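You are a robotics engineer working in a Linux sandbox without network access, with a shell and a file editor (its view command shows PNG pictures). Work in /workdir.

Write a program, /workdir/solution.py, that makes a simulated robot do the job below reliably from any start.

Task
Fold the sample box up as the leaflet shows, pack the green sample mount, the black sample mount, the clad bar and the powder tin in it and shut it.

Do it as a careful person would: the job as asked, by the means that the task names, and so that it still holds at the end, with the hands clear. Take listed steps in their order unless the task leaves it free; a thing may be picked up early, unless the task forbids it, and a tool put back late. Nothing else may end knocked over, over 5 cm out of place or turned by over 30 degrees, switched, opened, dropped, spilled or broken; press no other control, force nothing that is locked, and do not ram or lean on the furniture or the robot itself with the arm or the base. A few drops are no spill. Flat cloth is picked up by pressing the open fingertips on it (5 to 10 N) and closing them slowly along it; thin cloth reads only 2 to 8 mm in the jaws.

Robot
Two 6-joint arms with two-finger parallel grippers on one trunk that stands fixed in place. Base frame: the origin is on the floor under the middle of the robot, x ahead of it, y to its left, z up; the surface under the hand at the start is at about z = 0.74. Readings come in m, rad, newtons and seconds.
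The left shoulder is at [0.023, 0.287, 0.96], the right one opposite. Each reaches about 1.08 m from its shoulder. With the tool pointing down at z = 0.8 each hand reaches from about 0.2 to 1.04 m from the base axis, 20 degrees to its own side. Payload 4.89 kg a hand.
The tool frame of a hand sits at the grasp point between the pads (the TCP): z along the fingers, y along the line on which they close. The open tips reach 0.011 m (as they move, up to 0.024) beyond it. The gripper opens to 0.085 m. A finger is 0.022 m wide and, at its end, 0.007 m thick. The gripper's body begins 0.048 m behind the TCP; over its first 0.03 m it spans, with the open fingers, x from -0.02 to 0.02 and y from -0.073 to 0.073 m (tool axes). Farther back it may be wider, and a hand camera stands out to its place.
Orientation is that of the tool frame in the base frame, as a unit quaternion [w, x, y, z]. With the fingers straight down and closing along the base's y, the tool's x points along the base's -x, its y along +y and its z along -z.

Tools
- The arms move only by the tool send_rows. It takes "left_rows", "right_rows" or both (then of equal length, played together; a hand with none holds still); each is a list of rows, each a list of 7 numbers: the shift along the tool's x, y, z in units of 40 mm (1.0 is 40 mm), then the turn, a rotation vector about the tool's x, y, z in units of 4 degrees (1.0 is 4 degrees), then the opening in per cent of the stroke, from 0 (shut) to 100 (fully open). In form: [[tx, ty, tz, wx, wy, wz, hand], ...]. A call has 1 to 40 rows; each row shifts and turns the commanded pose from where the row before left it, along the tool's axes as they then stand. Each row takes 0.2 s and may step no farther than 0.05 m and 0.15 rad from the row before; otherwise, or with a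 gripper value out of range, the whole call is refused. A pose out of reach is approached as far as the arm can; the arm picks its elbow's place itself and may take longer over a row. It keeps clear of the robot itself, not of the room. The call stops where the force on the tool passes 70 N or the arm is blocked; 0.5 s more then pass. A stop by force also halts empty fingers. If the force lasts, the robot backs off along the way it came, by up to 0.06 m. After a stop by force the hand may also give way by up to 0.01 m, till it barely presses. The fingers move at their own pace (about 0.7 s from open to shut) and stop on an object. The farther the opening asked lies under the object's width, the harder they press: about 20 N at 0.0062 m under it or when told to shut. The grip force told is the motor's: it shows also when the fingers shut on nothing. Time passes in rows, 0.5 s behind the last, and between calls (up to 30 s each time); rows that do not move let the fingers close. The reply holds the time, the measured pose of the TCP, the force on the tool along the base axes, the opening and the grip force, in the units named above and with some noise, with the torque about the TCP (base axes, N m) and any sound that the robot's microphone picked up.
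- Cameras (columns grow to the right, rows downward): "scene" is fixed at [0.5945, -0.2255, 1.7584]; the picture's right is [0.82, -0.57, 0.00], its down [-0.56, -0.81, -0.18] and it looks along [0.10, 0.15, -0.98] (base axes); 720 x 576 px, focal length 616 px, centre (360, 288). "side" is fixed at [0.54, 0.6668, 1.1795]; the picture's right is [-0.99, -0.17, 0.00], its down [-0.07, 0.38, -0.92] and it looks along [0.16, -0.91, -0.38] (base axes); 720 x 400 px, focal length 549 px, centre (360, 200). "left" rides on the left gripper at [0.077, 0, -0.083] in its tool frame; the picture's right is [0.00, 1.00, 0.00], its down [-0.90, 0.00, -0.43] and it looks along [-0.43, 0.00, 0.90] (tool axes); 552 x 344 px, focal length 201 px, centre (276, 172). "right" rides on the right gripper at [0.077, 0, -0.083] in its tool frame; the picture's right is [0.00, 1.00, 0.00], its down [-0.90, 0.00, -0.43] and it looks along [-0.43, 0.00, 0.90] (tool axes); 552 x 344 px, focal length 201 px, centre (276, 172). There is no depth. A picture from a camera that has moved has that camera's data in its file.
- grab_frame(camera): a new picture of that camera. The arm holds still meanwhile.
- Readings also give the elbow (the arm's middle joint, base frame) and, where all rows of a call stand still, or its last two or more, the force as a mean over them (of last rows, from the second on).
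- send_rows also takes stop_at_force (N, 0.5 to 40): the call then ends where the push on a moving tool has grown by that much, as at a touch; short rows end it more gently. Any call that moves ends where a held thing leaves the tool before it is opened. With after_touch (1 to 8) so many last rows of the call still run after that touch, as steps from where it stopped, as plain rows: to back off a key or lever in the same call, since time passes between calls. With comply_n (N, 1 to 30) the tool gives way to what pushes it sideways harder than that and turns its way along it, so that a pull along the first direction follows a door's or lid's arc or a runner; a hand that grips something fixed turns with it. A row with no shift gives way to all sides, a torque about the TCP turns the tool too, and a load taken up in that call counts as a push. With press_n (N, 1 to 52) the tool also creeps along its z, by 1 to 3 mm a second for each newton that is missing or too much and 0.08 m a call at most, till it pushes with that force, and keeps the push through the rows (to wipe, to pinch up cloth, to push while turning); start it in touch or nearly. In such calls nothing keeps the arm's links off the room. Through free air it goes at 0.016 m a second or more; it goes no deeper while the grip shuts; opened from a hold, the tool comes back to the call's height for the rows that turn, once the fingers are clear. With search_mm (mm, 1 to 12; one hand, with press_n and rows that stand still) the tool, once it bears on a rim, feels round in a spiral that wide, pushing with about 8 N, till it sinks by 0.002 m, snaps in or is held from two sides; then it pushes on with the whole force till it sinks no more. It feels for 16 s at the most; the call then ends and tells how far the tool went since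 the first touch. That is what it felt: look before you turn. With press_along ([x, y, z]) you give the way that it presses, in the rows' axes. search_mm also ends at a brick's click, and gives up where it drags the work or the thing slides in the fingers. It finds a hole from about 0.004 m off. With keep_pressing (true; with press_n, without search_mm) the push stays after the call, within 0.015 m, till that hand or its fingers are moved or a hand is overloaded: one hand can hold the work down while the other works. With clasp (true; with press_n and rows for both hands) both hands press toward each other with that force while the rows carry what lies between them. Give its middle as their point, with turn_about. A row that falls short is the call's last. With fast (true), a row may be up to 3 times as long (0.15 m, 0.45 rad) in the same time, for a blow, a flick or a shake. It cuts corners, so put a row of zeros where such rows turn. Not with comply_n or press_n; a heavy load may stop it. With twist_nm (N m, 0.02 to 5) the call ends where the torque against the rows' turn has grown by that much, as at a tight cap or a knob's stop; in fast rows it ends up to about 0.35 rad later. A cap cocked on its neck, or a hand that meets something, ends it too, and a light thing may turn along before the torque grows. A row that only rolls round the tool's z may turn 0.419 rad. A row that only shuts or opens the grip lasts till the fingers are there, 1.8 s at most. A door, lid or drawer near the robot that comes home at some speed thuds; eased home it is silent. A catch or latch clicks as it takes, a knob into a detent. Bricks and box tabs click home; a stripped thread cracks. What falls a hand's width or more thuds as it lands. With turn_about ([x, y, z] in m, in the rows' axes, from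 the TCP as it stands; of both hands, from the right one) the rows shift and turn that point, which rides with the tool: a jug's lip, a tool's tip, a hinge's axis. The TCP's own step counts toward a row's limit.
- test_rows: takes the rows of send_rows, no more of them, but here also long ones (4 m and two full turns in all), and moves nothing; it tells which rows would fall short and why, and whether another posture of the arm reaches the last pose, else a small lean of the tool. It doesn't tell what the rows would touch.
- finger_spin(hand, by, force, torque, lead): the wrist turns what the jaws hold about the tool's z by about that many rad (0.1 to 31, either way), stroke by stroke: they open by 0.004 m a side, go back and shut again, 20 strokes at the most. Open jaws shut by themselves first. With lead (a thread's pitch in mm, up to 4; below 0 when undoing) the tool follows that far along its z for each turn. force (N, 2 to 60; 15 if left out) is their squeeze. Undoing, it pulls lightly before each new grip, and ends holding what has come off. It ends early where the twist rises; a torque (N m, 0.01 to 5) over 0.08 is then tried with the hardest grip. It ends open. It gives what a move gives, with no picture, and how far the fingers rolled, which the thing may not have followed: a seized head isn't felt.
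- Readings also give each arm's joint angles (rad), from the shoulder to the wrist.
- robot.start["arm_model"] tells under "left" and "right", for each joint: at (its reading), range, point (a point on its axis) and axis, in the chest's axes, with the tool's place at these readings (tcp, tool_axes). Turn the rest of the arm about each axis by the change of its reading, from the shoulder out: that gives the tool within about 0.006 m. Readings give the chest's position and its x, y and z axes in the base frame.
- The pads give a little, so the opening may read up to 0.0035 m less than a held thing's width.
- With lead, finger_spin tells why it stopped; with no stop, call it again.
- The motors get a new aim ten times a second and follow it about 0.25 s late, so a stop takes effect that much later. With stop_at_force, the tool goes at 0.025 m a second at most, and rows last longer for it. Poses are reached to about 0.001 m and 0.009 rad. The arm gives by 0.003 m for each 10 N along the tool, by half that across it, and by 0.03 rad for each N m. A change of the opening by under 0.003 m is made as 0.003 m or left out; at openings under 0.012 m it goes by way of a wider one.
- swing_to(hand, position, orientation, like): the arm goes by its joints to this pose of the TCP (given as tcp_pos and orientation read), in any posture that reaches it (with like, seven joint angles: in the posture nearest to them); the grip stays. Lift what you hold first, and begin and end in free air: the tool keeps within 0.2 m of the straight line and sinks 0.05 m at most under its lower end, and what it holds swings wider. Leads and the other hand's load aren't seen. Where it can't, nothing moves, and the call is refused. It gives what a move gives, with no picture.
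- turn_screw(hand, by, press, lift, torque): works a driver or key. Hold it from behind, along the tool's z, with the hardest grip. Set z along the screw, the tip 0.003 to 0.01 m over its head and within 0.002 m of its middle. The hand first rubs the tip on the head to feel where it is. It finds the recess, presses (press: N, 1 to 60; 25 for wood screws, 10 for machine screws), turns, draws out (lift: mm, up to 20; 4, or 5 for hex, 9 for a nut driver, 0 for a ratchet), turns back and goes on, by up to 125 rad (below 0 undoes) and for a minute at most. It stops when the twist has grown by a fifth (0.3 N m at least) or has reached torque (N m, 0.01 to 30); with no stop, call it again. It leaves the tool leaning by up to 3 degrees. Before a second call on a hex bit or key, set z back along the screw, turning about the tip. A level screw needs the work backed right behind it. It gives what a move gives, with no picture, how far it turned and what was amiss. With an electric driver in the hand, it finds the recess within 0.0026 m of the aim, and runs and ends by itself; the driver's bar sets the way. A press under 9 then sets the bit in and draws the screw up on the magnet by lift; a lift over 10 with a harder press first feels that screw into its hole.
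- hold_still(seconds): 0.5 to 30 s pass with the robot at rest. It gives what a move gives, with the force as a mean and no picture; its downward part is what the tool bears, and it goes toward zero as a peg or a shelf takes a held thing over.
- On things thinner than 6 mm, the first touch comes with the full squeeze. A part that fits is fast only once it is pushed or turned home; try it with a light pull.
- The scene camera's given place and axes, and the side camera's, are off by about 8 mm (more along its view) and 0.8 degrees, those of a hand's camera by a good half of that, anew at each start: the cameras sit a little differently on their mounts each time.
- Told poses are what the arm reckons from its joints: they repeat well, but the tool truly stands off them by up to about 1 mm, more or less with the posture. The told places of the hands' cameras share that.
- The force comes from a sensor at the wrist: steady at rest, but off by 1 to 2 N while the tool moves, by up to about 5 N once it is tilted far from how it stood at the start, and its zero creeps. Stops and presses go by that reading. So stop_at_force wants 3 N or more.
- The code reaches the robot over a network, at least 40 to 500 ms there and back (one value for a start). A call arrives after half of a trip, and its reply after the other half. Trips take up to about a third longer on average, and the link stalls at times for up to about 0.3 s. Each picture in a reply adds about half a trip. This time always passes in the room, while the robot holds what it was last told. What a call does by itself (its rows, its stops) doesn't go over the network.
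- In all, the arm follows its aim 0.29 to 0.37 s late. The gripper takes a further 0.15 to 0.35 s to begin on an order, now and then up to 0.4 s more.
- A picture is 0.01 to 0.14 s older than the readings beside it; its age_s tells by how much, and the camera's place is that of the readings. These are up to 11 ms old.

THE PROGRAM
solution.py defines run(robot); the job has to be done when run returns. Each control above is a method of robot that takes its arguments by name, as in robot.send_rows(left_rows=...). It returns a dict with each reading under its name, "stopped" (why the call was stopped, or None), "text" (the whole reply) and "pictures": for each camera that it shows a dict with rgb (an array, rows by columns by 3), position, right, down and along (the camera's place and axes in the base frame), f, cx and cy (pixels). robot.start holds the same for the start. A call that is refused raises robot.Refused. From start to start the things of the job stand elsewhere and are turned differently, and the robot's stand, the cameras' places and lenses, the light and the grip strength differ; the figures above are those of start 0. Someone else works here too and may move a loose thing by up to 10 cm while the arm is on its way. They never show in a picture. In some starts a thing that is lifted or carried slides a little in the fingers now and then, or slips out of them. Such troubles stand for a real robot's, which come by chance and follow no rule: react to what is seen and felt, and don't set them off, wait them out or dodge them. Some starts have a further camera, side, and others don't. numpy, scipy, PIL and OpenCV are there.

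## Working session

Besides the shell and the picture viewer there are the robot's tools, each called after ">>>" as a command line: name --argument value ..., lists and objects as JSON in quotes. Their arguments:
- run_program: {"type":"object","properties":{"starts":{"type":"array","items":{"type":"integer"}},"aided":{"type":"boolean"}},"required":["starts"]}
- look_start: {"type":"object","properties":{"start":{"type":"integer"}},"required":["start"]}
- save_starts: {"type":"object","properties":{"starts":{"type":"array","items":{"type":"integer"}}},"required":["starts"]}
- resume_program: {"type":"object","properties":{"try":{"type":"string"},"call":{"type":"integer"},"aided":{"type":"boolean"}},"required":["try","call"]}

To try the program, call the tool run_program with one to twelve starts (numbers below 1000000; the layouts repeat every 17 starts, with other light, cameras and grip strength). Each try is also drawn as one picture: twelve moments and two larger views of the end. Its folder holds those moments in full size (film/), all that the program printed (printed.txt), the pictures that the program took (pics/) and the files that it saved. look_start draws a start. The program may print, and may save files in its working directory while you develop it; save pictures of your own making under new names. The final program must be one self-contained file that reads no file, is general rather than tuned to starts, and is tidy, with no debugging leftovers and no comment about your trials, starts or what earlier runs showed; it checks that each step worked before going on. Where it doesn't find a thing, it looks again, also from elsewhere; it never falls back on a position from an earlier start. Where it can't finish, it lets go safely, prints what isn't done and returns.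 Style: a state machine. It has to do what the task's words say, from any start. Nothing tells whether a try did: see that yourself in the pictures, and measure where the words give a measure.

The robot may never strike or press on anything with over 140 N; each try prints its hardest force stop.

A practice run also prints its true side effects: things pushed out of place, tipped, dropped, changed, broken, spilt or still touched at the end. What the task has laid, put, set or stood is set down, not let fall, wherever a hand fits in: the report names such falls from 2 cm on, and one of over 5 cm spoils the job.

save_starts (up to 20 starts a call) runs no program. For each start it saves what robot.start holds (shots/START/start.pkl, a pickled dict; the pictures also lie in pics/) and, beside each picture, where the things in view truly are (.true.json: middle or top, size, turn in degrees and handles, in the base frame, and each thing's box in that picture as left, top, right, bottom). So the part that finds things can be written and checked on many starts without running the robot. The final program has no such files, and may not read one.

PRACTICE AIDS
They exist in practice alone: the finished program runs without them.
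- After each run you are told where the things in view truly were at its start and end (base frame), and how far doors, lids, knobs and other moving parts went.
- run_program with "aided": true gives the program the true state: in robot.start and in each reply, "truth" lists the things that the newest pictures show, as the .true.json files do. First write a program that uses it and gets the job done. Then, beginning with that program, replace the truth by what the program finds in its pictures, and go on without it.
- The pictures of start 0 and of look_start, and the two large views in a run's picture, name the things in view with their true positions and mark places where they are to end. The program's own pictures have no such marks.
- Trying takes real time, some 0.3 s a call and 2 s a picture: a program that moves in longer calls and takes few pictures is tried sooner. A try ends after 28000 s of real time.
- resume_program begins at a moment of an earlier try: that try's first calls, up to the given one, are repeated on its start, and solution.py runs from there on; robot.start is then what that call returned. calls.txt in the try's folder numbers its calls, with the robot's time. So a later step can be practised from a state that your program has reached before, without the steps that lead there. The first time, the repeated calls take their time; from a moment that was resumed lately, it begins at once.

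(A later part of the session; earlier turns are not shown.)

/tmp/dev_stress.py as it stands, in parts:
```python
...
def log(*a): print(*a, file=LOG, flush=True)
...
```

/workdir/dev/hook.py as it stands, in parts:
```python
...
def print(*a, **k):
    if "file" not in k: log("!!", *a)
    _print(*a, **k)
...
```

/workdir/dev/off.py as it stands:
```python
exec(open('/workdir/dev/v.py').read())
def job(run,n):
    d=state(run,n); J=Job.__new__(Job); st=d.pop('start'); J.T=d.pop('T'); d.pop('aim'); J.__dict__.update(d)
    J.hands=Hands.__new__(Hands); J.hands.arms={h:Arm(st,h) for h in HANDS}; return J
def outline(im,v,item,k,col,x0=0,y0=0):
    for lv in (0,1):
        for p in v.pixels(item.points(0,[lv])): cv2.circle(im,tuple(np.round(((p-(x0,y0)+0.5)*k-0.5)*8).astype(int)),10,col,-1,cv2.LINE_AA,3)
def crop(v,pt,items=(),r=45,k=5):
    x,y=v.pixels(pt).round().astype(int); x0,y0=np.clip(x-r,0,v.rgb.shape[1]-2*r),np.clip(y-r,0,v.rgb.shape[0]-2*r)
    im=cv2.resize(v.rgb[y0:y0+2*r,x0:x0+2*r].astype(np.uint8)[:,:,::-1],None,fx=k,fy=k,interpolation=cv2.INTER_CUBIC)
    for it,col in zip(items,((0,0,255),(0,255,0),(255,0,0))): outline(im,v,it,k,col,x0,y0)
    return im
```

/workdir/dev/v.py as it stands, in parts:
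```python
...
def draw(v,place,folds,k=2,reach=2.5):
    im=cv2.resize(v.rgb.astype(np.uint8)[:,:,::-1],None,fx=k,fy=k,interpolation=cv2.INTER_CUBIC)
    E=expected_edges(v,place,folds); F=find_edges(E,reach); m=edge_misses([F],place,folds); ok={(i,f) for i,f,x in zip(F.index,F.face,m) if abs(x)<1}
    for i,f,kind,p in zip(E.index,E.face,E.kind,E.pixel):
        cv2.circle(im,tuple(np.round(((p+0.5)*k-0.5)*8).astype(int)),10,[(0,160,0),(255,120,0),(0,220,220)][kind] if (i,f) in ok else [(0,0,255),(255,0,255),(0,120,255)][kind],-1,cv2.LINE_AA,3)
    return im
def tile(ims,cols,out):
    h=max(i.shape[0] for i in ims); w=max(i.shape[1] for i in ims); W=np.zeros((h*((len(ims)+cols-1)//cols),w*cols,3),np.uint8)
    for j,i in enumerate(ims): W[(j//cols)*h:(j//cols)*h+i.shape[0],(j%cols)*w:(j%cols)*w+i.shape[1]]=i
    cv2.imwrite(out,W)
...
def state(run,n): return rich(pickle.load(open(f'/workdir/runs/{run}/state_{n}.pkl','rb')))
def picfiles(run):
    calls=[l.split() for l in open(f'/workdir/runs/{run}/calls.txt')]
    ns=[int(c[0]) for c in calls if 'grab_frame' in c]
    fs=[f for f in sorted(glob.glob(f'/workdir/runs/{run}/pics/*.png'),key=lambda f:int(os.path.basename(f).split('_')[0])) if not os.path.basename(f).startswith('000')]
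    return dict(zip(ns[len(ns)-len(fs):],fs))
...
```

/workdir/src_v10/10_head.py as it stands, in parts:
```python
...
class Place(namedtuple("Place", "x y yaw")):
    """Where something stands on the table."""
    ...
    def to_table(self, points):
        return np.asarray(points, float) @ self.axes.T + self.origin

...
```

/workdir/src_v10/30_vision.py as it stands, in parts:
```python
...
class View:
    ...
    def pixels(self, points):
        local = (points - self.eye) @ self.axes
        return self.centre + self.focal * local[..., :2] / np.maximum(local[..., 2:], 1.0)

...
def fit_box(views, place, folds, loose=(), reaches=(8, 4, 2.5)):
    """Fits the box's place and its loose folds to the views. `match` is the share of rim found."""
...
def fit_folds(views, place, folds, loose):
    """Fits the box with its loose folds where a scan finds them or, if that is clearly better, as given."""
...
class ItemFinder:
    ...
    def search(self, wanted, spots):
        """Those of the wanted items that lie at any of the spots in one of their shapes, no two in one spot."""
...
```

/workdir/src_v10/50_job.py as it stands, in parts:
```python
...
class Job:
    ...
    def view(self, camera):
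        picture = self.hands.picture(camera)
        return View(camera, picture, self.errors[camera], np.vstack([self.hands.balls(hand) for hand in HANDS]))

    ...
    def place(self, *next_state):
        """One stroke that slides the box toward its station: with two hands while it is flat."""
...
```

```bash
cd /workdir && cat > dev/t43.py <<'E'
exec(open('/workdir/dev/off.py').read())
S=state('086_start252',324); run='085_start252'
P=picfiles(run)
ims=[]
for g,bw,l in (((352,353,354),42,12),((405,406,407),42,12),((458,459,460),42,12),((510,511,512),42,12)):
    V=[view(P[n],S['errors'][P[n].split('_')[-1][:-4]]) for n in g]
    folds={**S['folds'],'back wall':bw,'lid':l,'flap':68}
    pl=fit_box(V,Place(562,-140,4),{**folds,'lid':19,'back wall':38}).place
    f=fit_folds(V,pl,folds,['back wall','lid','flap'])
    g2=fit_box(V,pl,folds,['back wall','lid','flap'])
    print(g,[round(f.folds[n]) for n in ('back wall','lid','flap')],round(f.match,3),'given',[round(g2.folds[n]) for n in ('back wall','lid','flap')],round(g2.match,3))
    for fl in range(20,101,10):
        h=fit_box(V,f.place,{**f.folds,'flap':fl},['back wall','lid'])
        print('   ',fl,[round(h.folds[n]) for n in ('back wall','lid')],round(h.match,3),end=';')
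    print()
    if g[0] in (352,510):
        for v in V:
            im=draw(v,f.place,f.folds,3); c=(v.pixels(f.place.to_table((120,0,60)))*3).astype(int)
            x0=np.clip(c[0]-320,0,im.shape[1]-640); y0=np.clip(c[1]-300,0,im.shape[0]-600); ims.append(im[y0:y0+600,x0:x0+640])
tile(ims,3,'/workdir/dev/o.png')
E
python3 dev/t43.py
```

```text
(352, 353, 354) [40, 15, 44] 0.798 given [38, 18, 68] 0.78
    20 [38, 18] 0.777;    30 [38, 18] 0.77;    40 [38, 18] 0.745;    50 [40, 15] 0.767;    60 [38, 18] 0.789;    70 [38, 18] 0.771;    80 [38, 18] 0.756;    90 [38, 19] 0.723;    100 [38, 18] 0.625;
(405, 406, 407) [35, 20, 44] 0.843 given [34, 22, 68] 0.828
    20 [34, 21] 0.831;    30 [34, 21] 0.832;    40 [34, 21] 0.822;    50 [35, 20] 0.811;    60 [33, 23] 0.842;    70 [33, 23] 0.835;    80 [33, 23] 0.81;    90 [33, 24] 0.774;    100 [35, 21] 0.662;
(458, 459, 460) [36, 18, 45] 0.834 given [34, 21, 69] 0.826
    20 [35, 20] 0.817;    30 [35, 20] 0.82;    40 [34, 20] 0.828;    50 [35, 20] 0.821;    60 [34, 22] 0.833;    70 [34, 22] 0.821;    80 [34, 22] 0.804;    90 [33, 23] 0.762;    100 [34, 21] 0.667;
(510, 511, 512) [36, 19, 43] 0.825 given [35, 22, 69] 0.79
    20 [35, 22] 0.799;    30 [35, 22] 0.807;    40 [35, 21] 0.788;    50 [36, 20] 0.774;    60 [34, 23] 0.804;    70 [35, 23] 0.793;    80 [34, 23] 0.743;    90 [34, 23] 0.781;    100 [35, 22] 0.637;
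```

View /workdir/dev/o.png

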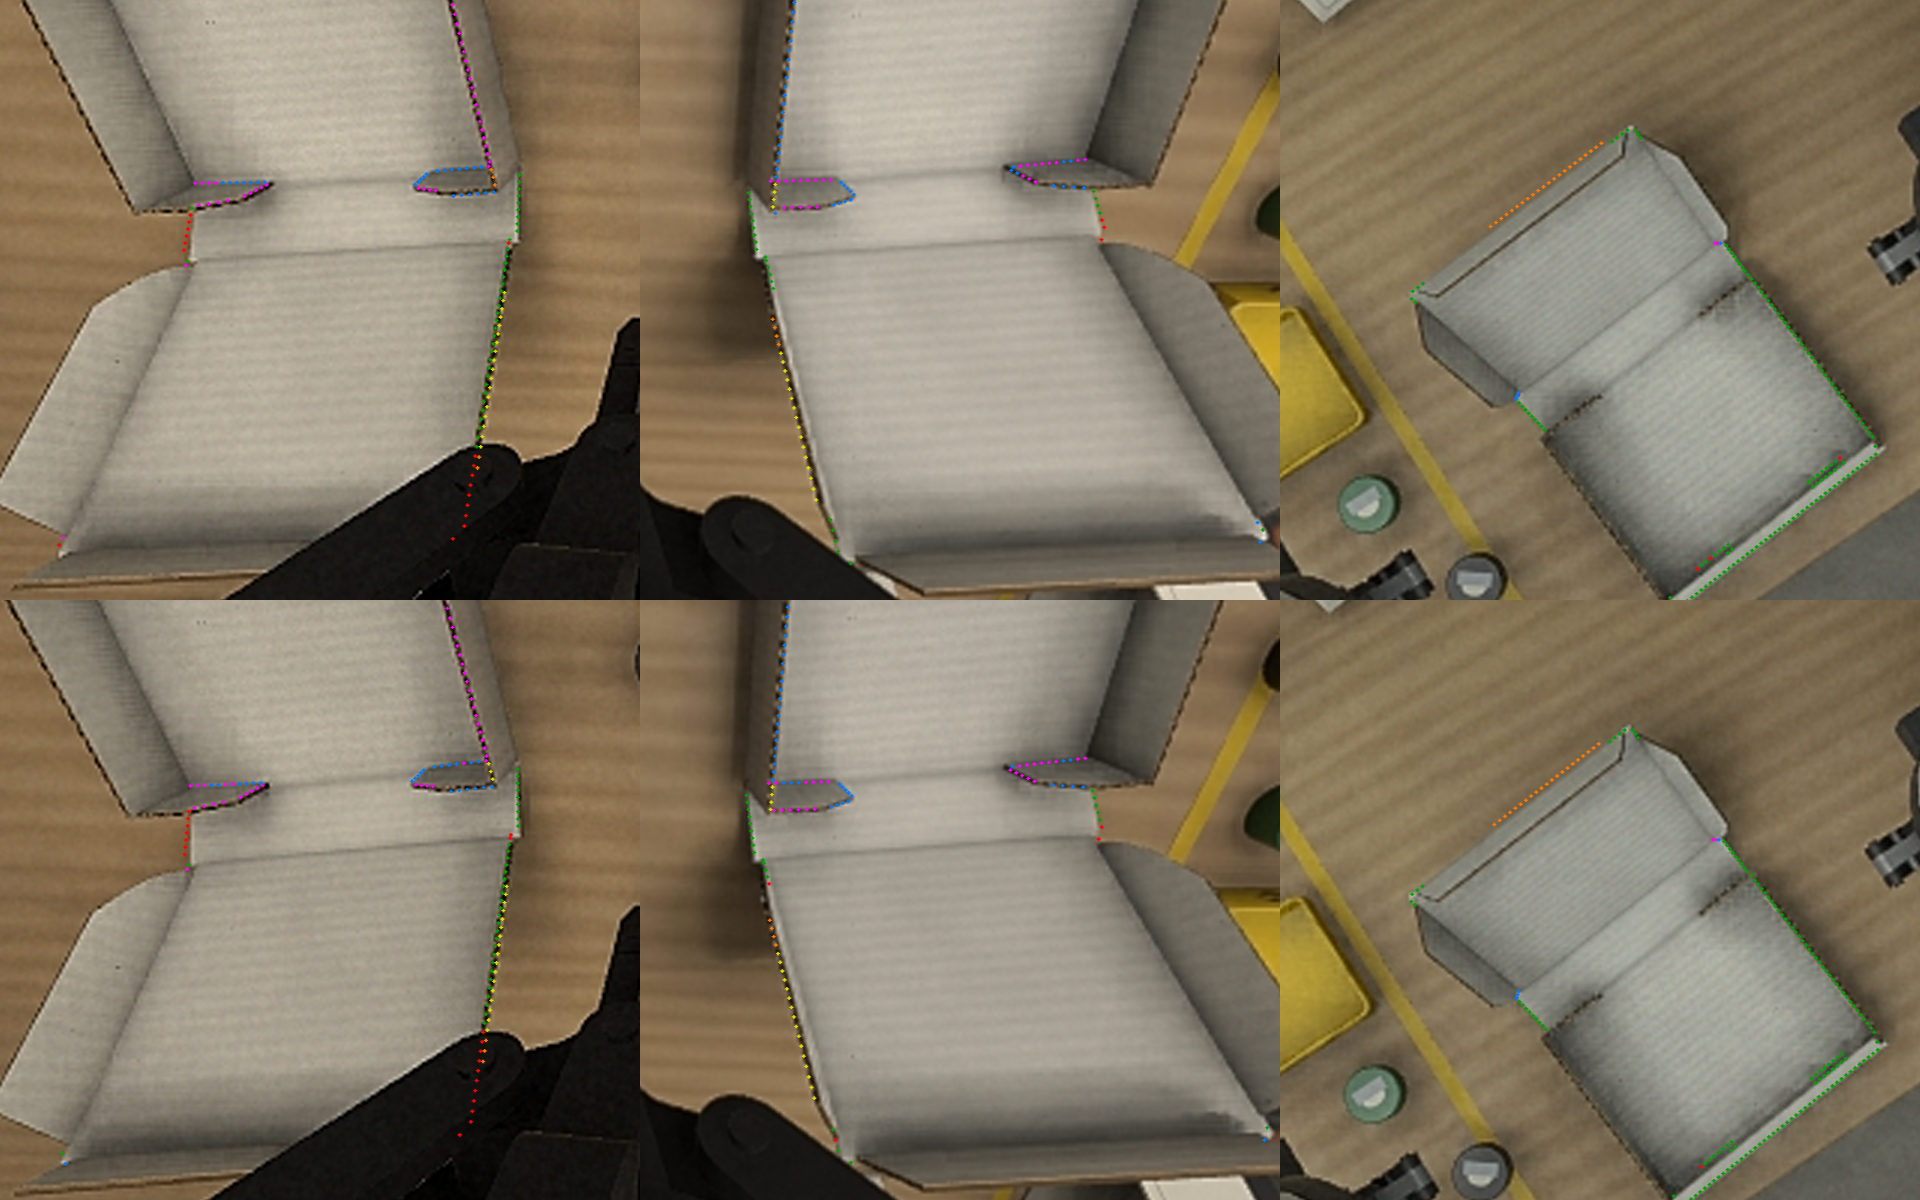

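```bash
cd /workdir && cat runs/085_start250/printed.txt; grep -l "stopped in row" runs/0[6-8]*/printed.txt | xargs grep "stopped in row" | cut -c1-260; awk '{printf "%s:%s:%s ", $1,$2,substr($4,1,4)}' runs/085_start250/calls.txt | fold -w 220 | sed -n 1,14p; grep -nE "^==" runs/086_start250/log.txt | cut -c1-90 | head -20
```

```text
turn_ears left: stopped in row 18 (right hand): the force on the tool passed its limit at 70 N (the readings are from after the stop); the commanded pose is now the measured one
The box is folded, packed and shut.
runs/066_start185/printed.txt:turn_ears left: stopped in row 17 (right hand): the force on the tool passed its limit at 70 N (the readings are from after the stop); the commanded pose is now the measured one
runs/068_start185/printed.txt:stopped in row 17 (right hand): the force on the tool passed its limit at 70 N (the readings are from after the stop); the commanded pose is now the measured one
runs/085_start250/printed.txt:turn_ears left: stopped in row 18 (right hand): the force on the tool passed its limit at 70 N (the readings are from after the stop); the commanded pose is now the measured one
1:3.4:send 2:3.6:grab 3:9.9:send 4:10.1:grab 5:14.4:send 6:14.6:grab 7:17.9:send 8:22.3:send 9:22.6:grab 10:26.8:send 11:27.1:grab 12:32.1:send 13:33.6:grab 14:42.9:send 15:47.2:send 16:47.5:grab 17:47.9:grab 18:48.3:gra
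b 19:50.1:send 20:52.2:send 21:54.0:send 22:55.8:send 23:60.1:send 24:61.8:send 25:66.3:send 26:66.6:grab 27:67.9:grab 28:68.3:grab 29:68.7:grab 30:70.8:send 31:74.7:send 32:75.0:grab 33:75.4:grab 34:75.8:grab 35:77.3:se
nd 36:80.4:send 37:82.4:send 38:84.5:send 39:89.6:send 40:89.9:grab 41:90.3:grab 42:90.8:grab 43:92.4:send 44:94.7:send 45:96.3:send 46:97.6:send 47:98.9:send 48:100.6:send 49:105.5:send 50:110.7:send 51:114.4:send 52:11
8.2:hold 53:119.3:send 54:124.0:hold 55:126.1:send 56:128.0:send 57:128.2:grab 58:128.7:grab 59:129.1:grab 60:138.2:send 61:139.3:send 62:143.6:send 63:143.9:grab 64:144.3:grab 65:144.7:grab 66:146.2:send 67:149.3:send 6
8:151.3:send 69:153.4:send 70:158.1:send 71:158.4:grab 72:158.8:grab 73:159.2:grab 74:160.7:send 75:163.0:send 76:164.5:send 77:165.8:send 78:168.0:send 79:169.7:send 80:174.6:send 81:179.9:send 82:183.5:send 83:187.3:ho
ld 84:188.4:send 85:193.2:hold 86:196.1:send 87:198.0:send 88:198.3:grab 89:198.7:grab 90:199.2:grab 91:205.2:send 92:205.5:grab 93:205.9:grab 94:206.4:grab 95:208.4:send 96:211.1:send 97:215.5:send 98:221.3:hold 99:223.
8:send 100:225.7:send 101:228.3:send 102:232.7:send 103:235.0:send 104:237.9:send 105:243.6:send 106:244.7:send 107:245.0:grab 108:252.1:send 109:252.4:grab 110:252.8:grab 111:253.2:grab 112:260.1:send 113:264.1:send 114
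:264.4:grab 115:264.8:grab 116:265.2:grab 117:266.7:send 118:269.8:send 119:271.9:send 120:274.0:send 121:278.0:send 122:278.2:grab 123:278.6:grab 124:279.0:grab 125:281.6:send 126:284.4:send 127:288.2:send 128:294.0:hol
d 129:296.5:send 130:300.4:send 131:302.1:send 132:302.3:grab 133:302.8:grab 134:303.2:grab 135:314.2:send 136:315.2:send 137:319.1:send 138:319.4:grab 139:319.8:grab 140:320.2:grab 141:321.7:send 142:324.8:send 143:326.
9:send 144:328.9:send 145:333.9:send 146:334.1:grab 147:334.6:grab 148:335.0:grab 149:336.6:send 150:339.3:send 151:344.2:send 152:350.0:hold 153:352.7:send 154:354.6:send 155:357.2:send 156:361.9:send 157:367.7:hold 158
:370.2:send 159:374.1:send 160:375.8:send 161:376.0:grab 162:376.4:grab 163:376.8:grab 164:384.2:send 165:384.5:grab 166:384.9:grab 167:385.3:grab 168:386.9:send 169:389.4:send 170:391.1:send 171:400.0:send 172:405.5:sen
d 173:411.2:hold 174:414.9:send 175:416.6:send 176:416.8:grab 177:417.3:grab 178:417.7:grab 179:424.1:send 180:424.3:grab 181:424.8:grab 182:425.2:grab 183:428.0:send 184:429.7:send 185:431.2:send 186:432.6:send 187:434.
1:send 188:435.6:send 189:436.8:send 190:438.7:send 191:440.0:send 192:441.7:send 193:443.8:send 194:444.9:send 195:446.0:send 196:447.0:send 197:448.1:send 198:450.1:send 199:453.0:send 200:454.1:send 201:456.2:send 202
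:457.2:send 203:458.3:send 204:459.4:send 205:460.4:send 206:461.5:send 207:462.6:send 208:463.7:send 209:464.7:send 210:467.9:send 211:469.7:send 212:471.8:send 213:473.9:send 214:475.6:send 215:477.4:send 216:477.7:gra
1:== after #0 next ('survey',) box None cpu 1 true 
11:== after #13 next ('place', 'crease', 'right side') box [ 560.9 -190.2   25.5] cpu 7 tr
23:== after #29 next ('crease', 'right side') box [ 527.  -156.     7.6] cpu 9 true 
48:== after #59 next ('crease', 'left side') box [ 526.3 -154.9    7.4] cpu 14 true rfe:-2
74:== after #90 next ('turn_ears', 'left') box [ 524.7 -155.3    7.9] cpu 18 true rfe:-22 
90:== after #109 next ('turn_ears', 'right') box [ 521.5 -160.9    9.8] cpu 23 true rfe:-2
114:== after #138 next ('roll_front',) box [ 519.6 -160.2    9.8] cpu 27 true rfe:89 lfe:9
126:== after #153 next ('lock_front',) box [ 520.1 -160.2    9.9] cpu 31 true iw:28 wt:57 
156:== after #186 next ('crease', 'right wing') box [ 519.4 -160.2    9.6] cpu 33 true iw:
179:== after #214 next ('bend', 'back wall') box [ 517.8 -158.8   10. ] cpu 35 true iw:87 
202:== after #242 next ('bend', 'right wing') box [ 514.5 -156.4   10.3] cpu 41 true iw:87
223:== after #268 next ('bend', 'left wing') box [ 513.4 -155.2   10.3] cpu 49 true iw:87 
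242:== after #292 next ('bend', 'flap') box [ 513.2 -154.8   10.1] cpu 63 true iw:87 wt:92
263:== after #318 next ('pack', 'green sample mount') box [ 513.2 -154.6   10. ] cpu 76 tr
277:== after #330 next ('pack', 'black sample mount') box [ 512.5 -156.6   10.4] cpu 79 tr
292:== after #343 next ('pack', 'clad bar') box [ 512.5 -156.8   10.4] cpu 80 true iw:87 w
307:== after #356 next ('pack', 'clad bar') box [ 512.4 -155.6   10.2] cpu 82 true iw:87 w
322:== after #369 next ('pack', 'powder tin') box [ 512.5 -156.2   10.3] cpu 83 true iw:87
336:== after #381 next ('squeeze_flap',) box [ 512.6 -156.5   10.4] cpu 85 true iw:87 wt:9
356:== after #404 next ('shut',) box [ 513.1 -154.7    9.9] cpu 90 true iw:87 wt:92 fw:90 
```

```bash
cd /workdir && ls runs/068_start185 runs/067* ; cat runs/068_start185/log.txt 2>/dev/null | cut -c1-260 | head -40; cat runs/068_start185/printed.txt | cut -c1-300 | head -60; sed -n 74,92p runs/086_start250/log.txt | cut -c1-250
```

```text
runs/067_start185:
calls.txt
film
film.png
pics
printed.txt
solution.py

runs/068_start185:
calls.txt
film
film.png
pics
printed.txt
solution.py
clock: 287.3
left_tcp_pos: [0.5682, -0.1004, 0.7826]
left_orientation: [-0.004, 0.672, 0.741, -0.003]
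left_contact_force: [0.9, 0.0, 1.0]
left_wrist_torque: [0.0, 0.16, 0.03]
left_opening: 0.0
left_gripper_force: 25.9
left_joint angles: [0.611, 0.791, 0.0, 1.419, 2.203, 1.567, -0.862]
left_elbow: [0.3041, 0.241, 1.2589]
right_tcp_pos: [0.6906, -0.1986, 0.7674]
right_orientation: [-0.073, 0.733, -0.673, -0.062]
right_contact_force: [-1.7, 0.9, 5.6]
right_wrist_torque: [-0.1, 0.13, -0.01]
right_opening: 0.0
right_gripper_force: 21.8
right_joint angles: [0.065, 0.689, 0.0, 1.696, 2.405, 1.379, -1.588]
right_elbow: [0.3289, -0.3951, 1.2879]
left joints allow a turn about the tool's z of: [2.094, -3.84]
chest position: [-0.0002, -0.0, 0.96]
chest axes: [[1.0, 0.0001, 0.0002], [-0.0001, 1.0, 0.0], [-0.0002, 0.0, 1.0]]
stops so far: 1, the hardest at 70 N
stopped in row 17 (right hand): the force on the tool passed its limit at 70 N (the readings are from after the stop); the commanded pose is now the measured one
clock: 289.3
left_tcp_pos: [0.5679, -0.1002, 0.7825]
left_orientation: [-0.004, 0.672, 0.741, -0.003]
left_contact_force: [0.2, 0.2, 0.1]
left_mean force: [0.33, 0.41, 0.35]
left_wrist_torque: [-0.02, 0.06, 0.02]
left_opening: 0.0
left_gripper_force: 25.4
left_joint angles: [0.611, 0.791, 0.0, 1.419, 2.201, 1.566, -0.862]
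left_elbow: [0.3029, 0.2411, 1.2591]
right_tcp_pos: [0.6911, -0.1987, 0.7675]
right_orientation: [-0.074, 0.733, -0.673, -0.061]
right_contact_force: [-0.7, 0.6, 4.0]
right_mean force: [-0.7, 1.01, 4.08]
right_wrist_torque: [-0.05, 0.09, -0.01]
right_opening: 0.0
right_gripper_force: 22.2
right_joint angles: [0.065, 0.689, 0.0, 1.696, 2.407, 1.379, -1.588]
right_elbow: [0.3289, -0.3951, 1.2879]
chest position: [-0.0002, -0.0, 0.96]
chest axes: [[1.0, 0.0, 0.0001], [0.0, 1.0, 0.0], [-0.0001, 0.0, 1.0]]
stops so far: 1, the hardest at 70 N
== after #90 next ('turn_ears', 'left') box [ 524.7 -155.3    7.9] cpu 18 true rfe:-22 lfe:-17 rs:89 ls:88 rbe:-22 lbe:-17
#91 202s  |l [-0. 120.  70.4] e[0. 0.1 0.4] F[0 1 0] o0.0 |r F[ 0 -2 48] 
   look#94 match 0.88 doubt 0.09 moved [-0.1  0.2] 0.0 miss [-1.4 -0.1] -0.1
#95 206s  |l [79.1 133.1 64.2] e[-0.1 -0.3 -0.8] F[-1 0 0] o0.0 |r F[ 0 -2 48] 
#96 208s s |l [79. 133.2 19.8] e[-0.2 -0.2 -0.2] F[0 0 0] o0.0 |r F[ 0 -2 47] 
#97 213s  |l [47.3 65.7 19.1] e[-1.  0.2 -0.9] F[1 -1 0] o0.0 |r F[ -8 -15  48] ls:81 lbe:159
#98 219s wait |l [47.5 65.9 19.1] e[-0.7 0.4 -0.9] F[1 0 0] o0.0 |r [32.2 -49.8  3.4] e[-2.5 -6.2 18.9] F[-6 -12 47] o0.0 lbe:157
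#99 221s  |l [94.9 63.6 64.5] e[-0.6 -1. -0.5] F[1 0 0] o0.0 |r F[ -6 -11  47] lbe:92
#100 223s  |l [-80.1 133.9 64.4] e[-0.4 0.6 -0.6] F[0 0 0] o0.0 |r F[ -5 -11  46] 
#101 226s s |l [-80.3 134.2 19.6] e[-0.5 1. -0.4] F[0 0 0] o0.0 |r F[ -5 -10  47] 
#102 230s  |l [-48.6 66.  19.7] e[-0.4 0.5 -0.3] F[-1 0 0] o0.0 |r F[-4 -9 46] lfe:166
#103 236s wait |l [-48.6 66.  19.7] e[-0.4 0.5 -0.3] F[-1 0 0] o0.0 |r [33.4 -47.9  3.6] e[-1.4 -4.4 19. ] F[-3 -7 46] o0.0 
#104 239s  |l [-96.  64.9 64.4] e[-0.6 0.3 -0.6] F[0 0 0] o0.0 |r F[-3 -8 46] lfe:98
#105 243s  |l [-0.9 118.6 64.5] e[-0.9 0.1 -0.5] F[0 0 0] o0.0 |r F[-3 -7 46] ls:85
#106 244s  |l [-0.8 110.3 79.2] e[-0.8 0.3 -0.8] F[0 0 -1] o0.0 |r F[-3 -7 46] 
   look#109 match 0.90 doubt 0.09 moved [-3.1 -5.8] 1.9 miss [-1.5  0.1] -0.2 ls 84/85 lbe 91/92 lfe 98/98
== after #109 next ('turn_ears', 'right') box [ 521.5 -160.9    9.8] cpu 23 true rfe:-22 lfe:98 rs:89 ls:85 rbe:-22 lbe:92
#110 255s  |l [64.4 196.  90.6] e[0.2 -1.  0.6] F[0 0 0] o0.0 |r [-8.2 -199.2  89.4] e[-3.6 -2.3 -0.6] F[0 0 -1] o0.0 
#111 256s  |r [-4.1 -196.7  90.4] e[0. 0.4 0.4] F[-1 0 0] o0.0 
```

```bash
cd /workdir && cat > dev/t44.py <<'E'
exec(open('/workdir/dev/off.py').read())
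S=state('086_start250',90); run='085_start250'
P=picfiles(run); ims=[]
for g in ((92,93,94),(109,110,111)):
    V=[view(P[n],S['errors'][P[n].split('_')[-1][:-4]]) for n in g]
    for v in V:
        ims.append(crop(v,S['box'].to_table((0,0,0)),r=150 if v.camera!='scene' else 110,k=2 if v.camera!='scene' else 600/220))
tile(ims,3,'/workdir/dev/o.png')
E
python3 dev/t44.py
```

```text
(no output)
```

View /workdir/dev/o.png

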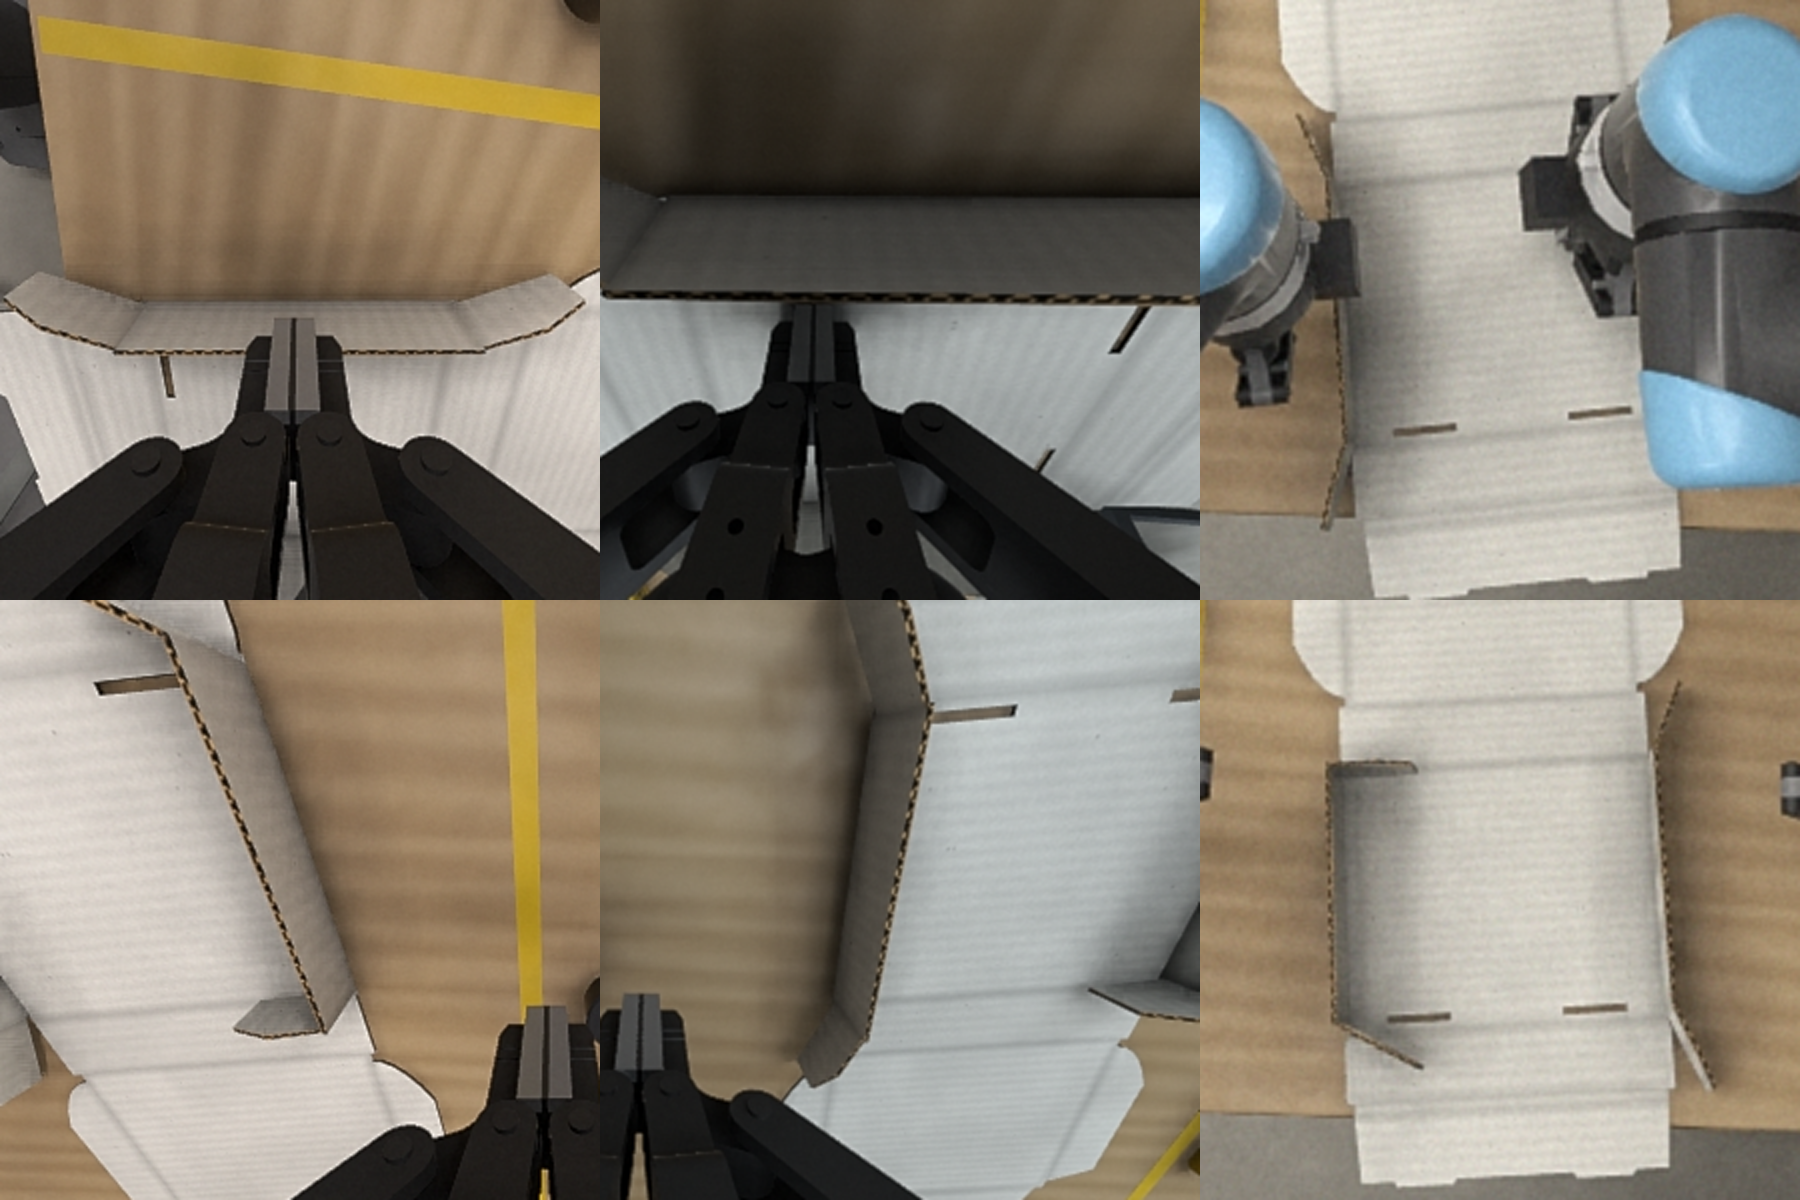

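```bash
cd /workdir && cat > dev/t45.py <<'E'
import glob,re,numpy as np
for f in sorted(glob.glob('/workdir/runs/0[4-9]*/log.txt')):
    L=open(f).read().split('== after')
    out=[]
    for blk in L:
        h=blk.split('\n')[0]
        if "next ('turn_ears'" in h:
            side=re.search(r"'turn_ears', '(\w+)'",h).group(1); o='r' if side=='left' else 'l'
            F=[]
            for l in blk.split('\n')[1:]:
                m=re.search(r"\|%s (?:\[[^\]]*\] e\[[^\]]*\] )?F\[([^\]]*)\]"%o,l)
                if m and l.startswith('#'): F.append([float(x) for x in m.group(1).split()])
            F=np.array([x for x in F if x[2]>35])
            mv=re.findall(r"moved \[([^\]]*)\] (\S+)",blk)
            box=re.search(r"box \[([^\]]*)\]",h).group(1)
            if len(F): out.append(f"{side} box {[round(float(x)) for x in box.split()]} dF {np.abs(F-F[-1 if len(F)<3 else 2]).max(0)[:2]} last {F[-1]} mv {mv[-1] if mv else ''}")
    if out: print(f.split('/')[3],' | '.join(out))
E
python3 dev/t45.py | cut -c1-250
```

```text
040_start2 left box [652, -148, 2] dF [9. 8.] last [ 2. -5. 48.] mv (' 3.3 -0.4', '-1.9') | right box [656, -148, 0] dF [13.  7.] last [-1.  1. 48.] mv ('-0.2  0.6', '0.1')
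040_start4 left box [529, -146, 0] dF [10. 11.] last [ 3. -5. 47.] mv (' 2.7 -0.2', '-1.8') | right box [531, -146, -2] dF [11. 10.] last [-3.  5. 47.] mv ('-1.3  3.3', '-0.4')
040_start8 left box [522, -149, 7] dF [ 7. 10.] last [-3. -8. 48.] mv ('-2.8 -3.5', '1.5') | right box [519, -152, 8] dF [12.  9.] last [-2.  3. 49.] mv ('-1.3  1.7', '-0.2')
042_start0 left box [599, -150, 5] dF [1. 3.] last [-1. -3. 46.] mv (' 0.  -0.4', '-0.1') | right box [599, -150, 5] dF [10. 10.] last [-2.  1. 48.] mv ('-0.2  1.1', '-0.1')
042_start1 left box [600, -149, 5] dF [1. 0.] last [ 0. -1. 48.] mv ('0.4 0. ', '-0.0') | right box [600, -149, 5] dF [12.  9.] last [-2.  0. 49.] mv ('-0.1  0.4', '0.1')
042_start11 left box [518, -185, 5] dF [ 7. 10.] last [-3. -6. 47.] mv ('-1.5 -1.6', '0.6') | right box [517, -186, 6] dF [10.  8.] last [ 0.  0. 48.] mv ('0.1 0.5', '0.1')
042_start13 left box [600, -149, 5] dF [ 6. 13.] last [-3. -6. 47.] mv ('-2.  -3.3', '1.2') | left box [598, -152, 6] dF [1. 1.] last [-2. -4. 46.] mv ('0.3 1. ', '0.0') | right box [598, -151, 6] dF [6. 8.] last [-1.  2. 49.] mv ('-0.1  1. ', '0.0')
042_start15 left box [650, -152, 5] dF [1. 1.] last [ 0. -1. 49.] mv ('0.2 0.2', '-0.0') | right box [650, -151, 5] dF [12. 10.] last [ 0. -1. 47.] mv ('0.  0.4', '0.0')
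042_start3 left box [644, -184, 5] dF [8. 9.] last [ 4. -4. 48.] mv ('4.  1.2', '-2.6') | left box [648, -183, 3] dF [1. 1.] last [ 2. -2. 49.] mv ('-0.5  0.4', '-0.0') | right box [647, -183, 2] dF [12.  7.] last [ 0.  2. 48.] mv ('-0.1  0.1', '-0.0
042_start4 left box [526, -147, 2] dF [ 7. 11.] last [-3. -7. 47.] mv ('-1.7 -1.7', '0.7') | right box [525, -149, 3] dF [9. 9.] last [-3.  4. 48.] mv ('-0.8  1.7', '-0.0')
042_start9 left box [606, -148, 1] dF [1. 1.] last [-1. -2. 48.] mv ('-0.1 -0.2', '0.0') | right box [605, -148, 1] dF [13.  9.] last [-1.  1. 49.] mv ('-0.   0.8', '0.1')
043_start20 left box [646, -185, 5] dF [ 7. 12.] last [-4. -7. 48.] mv ('-2.6 -3.4', '1.2') | right box [644, -189, 6] dF [11. 11.] last [ 0. -1. 48.] mv ('0.1 0.1', '0.1')
043_start22 left box [603, -149, 3] dF [1. 1.] last [ 0. -1. 47.] mv ('0.  0.1', '-0.1') | right box [603, -149, 3] dF [8. 7.] last [ 1. -1. 48.] mv ('0.1 0.1', '-0.0')
043_start23 left box [608, -160, 10] dF [ 7. 11.] last [-3. -6. 47.] mv ('-1.5 -2.6', '0.4') | right box [607, -162, 10] dF [ 9. 10.] last [-2.  3. 49.] mv ('-0.6  1.4', '0.1')
043_start24 left box [534, -146, -2] dF [4. 8.] last [ 3. -4. 47.] mv ('3.6 0.1', '-2.1') | right box [528, -147, -4] dF [13.  8.] last [ 0.  0. 48.] mv ('0.2 0.9', '0.1')
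043_start27 left box [522, -185, 6] dF [ 6. 12.] last [-3. -6. 50.] mv ('-1.8 -2.4', '0.7') | right box [520, -187, 7] dF [12. 10.] last [-1.  1. 50.] mv ('-0.4  1.1', '0.2')
043_start29 left box [534, -159, 11] dF [ 5. 10.] last [-3. -6. 48.] mv ('-0.9 -2. ', '0.2') | right box [533, -161, 12] dF [ 9. 11.] last [ 2.  0. 48.] mv ('-0.5  0.9', '0.2')
043_start31 left box [583, -147, 1] dF [1. 2.] last [-1. -1. 49.] mv (' 0.  -0.3', '-0.0') | right box [583, -147, 1] dF [14.  7.] last [ 0.  2. 47.] mv ('-0.3 -0. ', '0.0')
043_start33 left box [610, -152, 10] dF [3. 6.] last [-1. -3. 49.] mv ('-0.3 -0.9', '0.1') | right box [610, -153, 10] dF [7. 6.] last [ 0.  1. 48.] mv ('-0.1  0.5', '0.1')
045_start21 left box [533, -146, 0] dF [1. 4.] last [ 0. -1. 48.] mv ('-0.3 -0.7', '0.0') | right box [533, -147, 0] dF [14. 10.] last [ 2. -1. 49.] mv ('-0.1  0.4', '0.1')
045_start25 left box [523, -149, 6] dF [6. 5.] last [-2. -4. 48.] mv ('-0.5 -1.5', '0.1') | right box [523, -150, 6] dF [11. 10.] last [ 0. -1. 49.] mv ('0.  0.6', '-0.0')
045_start26 left box [610, -146, 0] dF [1. 1.] last [ 0. -1. 47.] mv ('-0.1 -0. ', '0.1') | right box [609, -146, 0] dF [13.  8.] last [ 1. -2. 48.] mv ('-0.2  0.1', '0.0')
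045_start32 left box [651, -157, 6] dF [1. 2.] last [ 0. -2. 49.] mv ('-0.1 -0.6', '0.0') | right box [651, -158, 6] dF [8. 8.] last [-1.  0. 49.] mv ('-0.2  0.6', '0.0')
045_start37 left box [644, -186, 5] dF [2. 3.] last [ 0. -2. 46.] mv (' 0.1 -0.3', '-0.0') | right box [644, -186, 5] dF [11.  7.] last [ 0.  0. 48.] mv ('0.1 0.1', '0.0')
051_start0 left box [606, -146, 4] dF [0. 1.] last [ 0. -1. 49.] mv ('-0.1  0.1', '0.0') | right box [606, -146, 4] dF [11. 11.] last [-1.  0. 50.] mv ('0.3 0.4', '0.1')
051_start10 left box [529, -190, 8] dF [3. 7.] last [-2. -6. 46.] mv ('-0.7 -1.8', '-0.0') | right box [529, -192, 8] dF [10. 13.] last [ 0.  1. 48.] mv ('-0.3  1. ', '0.1')
051_start15 left box [650, -151, 5] dF [1. 1.] last [ 0. -2. 49.] mv (' 0.  -0.2', '0.0') | right box [650, -151, 5] dF [12. 10.] last [ 0. -2. 48.] mv ('0.  0.3', '-0.0')
051_start3 left box [643, -184, 5] dF [ 8. 11.] last [-3. -7. 48.] mv ('-1.5 -2.4', '0.6') | right box [641, -187, 6] dF [12. 11.] last [ 0.  0. 48.] mv ('-0.3  0.4', '0.1')
051_start4 left box [523, -149, 2] dF [ 6. 10.] last [-3. -5. 48.] mv ('-1.4 -1.8', '0.3') | right box [522, -151, 2] dF [ 9. 10.] last [-2.  6. 48.] mv ('-0.4  1.3', '0.2')
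051_start9 left box [605, -149, 2] dF [0. 1.] last [ 0.  1. 47.] mv ('-0.1 -0.1', '0.0') | right box [605, -149, 2] dF [12.  6.] last [ 0.  0. 48.] mv ('-0.   0.4', '0.0')
056_start100 left box [650, -150, 5] dF [4. 5.] last [-2. -4. 47.] mv ('-0.7 -1.7', '0.0') | right box [649, -151, 5] dF [14. 10.] last [ 0.  0. 47.] mv ('-0.1  0.5', '0.1')
056_start101 left box [607, -151, 6] dF [1. 0.] last [-1. -1. 48.] mv ('-0.3  0.2', '0.0') | right box [607, -151, 6] dF [12. 10.] last [ 0. -1. 49.] mv ('-0.2  0.3', '0.0')
056_start103 left box [599, -149, 5] dF [0. 1.] last [ 0. -1. 48.] mv ('-0.1  0.3', '0.0') | right box [599, -148, 5] dF [12.  9.] last [ 0.  0. 49.] mv ('-0.1  0.4', '0.1')
056_start104 left box [648, -149, 4] dF [2. 4.] last [ 0. -3. 47.] mv ('-0.2 -0.9', '0.1') | right box [648, -150, 4] dF [8. 6.] last [ 0.  0. 48.] mv ('0.1 0.2', '-0.0')
056_start107 left box [608, -155, 4] dF [ 8. 12.] last [ 1. -6. 47.] mv (' 1.4 -1. ', '-0.9') | right box [609, -156, 3] dF [11. 11.] last [-1. -1. 49.] mv ('0.  0.5', '-0.0')
056_start108 left box [605, -159, 7] dF [1. 2.] last [ 0.  0. 48.] mv ('-0.3  0.5', '-0.0') | right box [605, -158, 7] dF [10. 11.] last [ 0.  1. 48.] mv ('-0.3  1. ', '0.2')
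056_start109 left box [528, -141, 1] dF [1. 1.] last [-1. -1. 49.] mv ('0.  0.3', '-0.0') | right box [528, -141, 1] dF [10. 10.] last [-1.  1. 49.] mv ('0.2 1.1', '0.1')
056_start110 left box [524, -149, 6] dF [5. 9.] last [-2. -6. 49.] mv ('-1.4 -1.6', '0.2') | right box [522, -150, 6] dF [6. 7.] last [-2.  1. 50.] mv ('0.2 0.1', '-0.0')
070_start171 left box [600, -148, 5] dF [4. 8.] last [-2. -6. 47.] mv ('-0.3 -1.6', '-0.1') | right box [600, -150, 5] dF [14. 10.] last [ 0. -1. 48.] mv ('-0.4  0.5', '0.1')
070_start173 left box [646, -186, 6] dF [3. 4.] last [-2. -3. 48.] mv ('-0.5 -0.4', '-0.1') | right box [645, -186, 5] dF [10. 10.] last [ 0. -1. 48.] mv ('-0.4  0.6', '-0.0')
070_start176 left box [605, -158, 7] dF [5. 9.] last [-1. -5. 49.] mv (' 0.3 -0.8', '-0.6') | right box [605, -159, 7] dF [15. 12.] last [ 0. -1. 49.] mv ('-0.1  0.4', '0.0')
070_start179 left box [603, -148, 3] dF [1. 1.] last [ 0.  0. 48.] mv ('-0.  0.', '0.0') | right box [604, -148, 3] dF [9. 7.] last [-2.  3. 48.] mv ('-0.5  1.5', '-0.1')
070_start182 left box [527, -154, 7] dF [ 6. 11.] last [-3. -6. 49.] mv ('-1.5 -2.2', '0.4') | right box [526, -156, 8] dF [11. 13.] last [ 0. -1. 48.] mv ('-0.3  0.4', '0.1')
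070_start189 left box [651, -148, 4] dF [1. 1.] last [-1. -1. 49.] mv ('-0.1 -0.5', '0.1') | right box [651, -149, 4] dF [12. 11.] last [ 1. -1. 49.] mv ('-0.4  0.2', '0.0')
070_start191 left box [524, -148, 0] dF [4. 8.] last [-2. -6. 48.] mv ('-1.  -1.3', '0.1') | right box [523, -149, 0] dF [9. 8.] last [-1.  0. 47.] mv ('-0.   0.3', '0.0')
070_start221 left box [606, -146, 5] dF [4. 8.] last [-2. -5. 47.] mv ('-1.2 -1.7', '0.3') | right box [605, -147, 5] dF [8. 8.] last [-2. -1. 50.] mv ('0.2 0.3', '0.0')
079_start172 left box [645, -150, 4] dF [ 7. 13.] last [-1. -8. 47.] mv ('-1.2 -2.6', '0.4') | right box [644, -153, 4] dF [12.  8.] last [ 4.  2. 46.] mv ('2.3 1.5', '1.6')
079_start174 left box [526, -150, 3] dF [1. 2.] last [-1. -2. 46.] mv (' 0.1 -0.3', '0.0') | right box [526, -151, 3] dF [6. 5.] last [-2.  2. 50.] mv ('0.2 0.1', '0.0')
079_start175 left box [600, -150, 5] dF [3. 5.] last [-1. -3. 48.] mv ('-0.6 -0.9', '0.1') | right box [599, -151, 5] dF [13. 10.] last [ 1. -1. 48.] mv ('-0.3  0.3', '0.1')
079_start177 left box [525, -148, 5] dF [ 6. 11.] last [-3. -6. 48.] mv ('-1.3 -2.1', '0.2') | right box [523, -150, 5] dF [11. 12.] last [-1. -2. 48.] mv ('-0.1  0.5', '0.1')
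079_start178 left box [525, -149, 6] dF [4. 6.] last [-1. -3. 49.] mv ('-0.6 -1.6', '0.1') | right box [524, -151, 6] dF [ 9. 10.] last [-1.  0. 49.] mv ('0.3 0.6', '0.0')
079_start180 left box [522, -190, 7] dF [3. 6.] last [-2. -4. 47.] mv ('-0.5 -1.1', '-0.1') | right box [522, -191, 7] dF [8. 8.] last [-2.  0. 48.] mv ('-0.1 -0.1', '0.0')
079_start181 left box [522, -186, 5] dF [2. 5.] last [-1. -5. 49.] mv ('-0.1 -0.4', '-0.1') | right box [521, -186, 5] dF [8. 9.] last [-1.  1. 49.] mv ('0.  0.1', '-0.0')
079_start183 left box [599, -149, 5] dF [1. 2.] last [ 0. -2. 46.] mv (' 0.1 -0.2', '-0.1') | right box [600, -149, 5] dF [11.  8.] last [-1. -1. 48.] mv ('-0.1  0.3', '0.0')
079_start186 left box [608, -151, 7] dF [ 5. 10.] last [-2. -7. 47.] mv ('-0.8 -2. ', '0.3') | right box [607, -153, 7] dF [10.  9.] last [-2.  2. 48.] mv ('-0.5  1.3', '-0.1')
079_start187 left box [608, -147, 5] dF [1. 1.] last [ 0. -1. 48.] mv ('0.1 0.3', '0.0') | right box [608, -146, 5] dF [14.  9.] last [ 1.  0. 47.] mv ('-0.4  0.1', '0.1')
086_start185 left box [650, -149, 5] dF [ 7. 11.] last [-4. -6. 48.] mv ('-1.7 -3.6', '1.0') | right box [648, -153, 6] dF [11.  6.] last [-1.  3. 48.] mv ('-1.   1.3', '-0.0')
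086_start250 left box [525, -155, 8] dF [ 8. 13.] last [-3. -7. 46.] mv ('-3.1 -5.8', '1.9') | right box [522, -161, 10] dF [ 9. 10.] last [-1. -1. 48.] mv ('-0.1 -0.2', '0.1')
086_start252 left box [572, -149, 4] dF [1. 3.] last [-1. -3. 49.] mv ('-0.6 -0.5', '-0.0') | right box [572, -149, 4] dF [12. 10.] last [ 0.  1. 49.] mv ('0.  0.2', '0.1')
```

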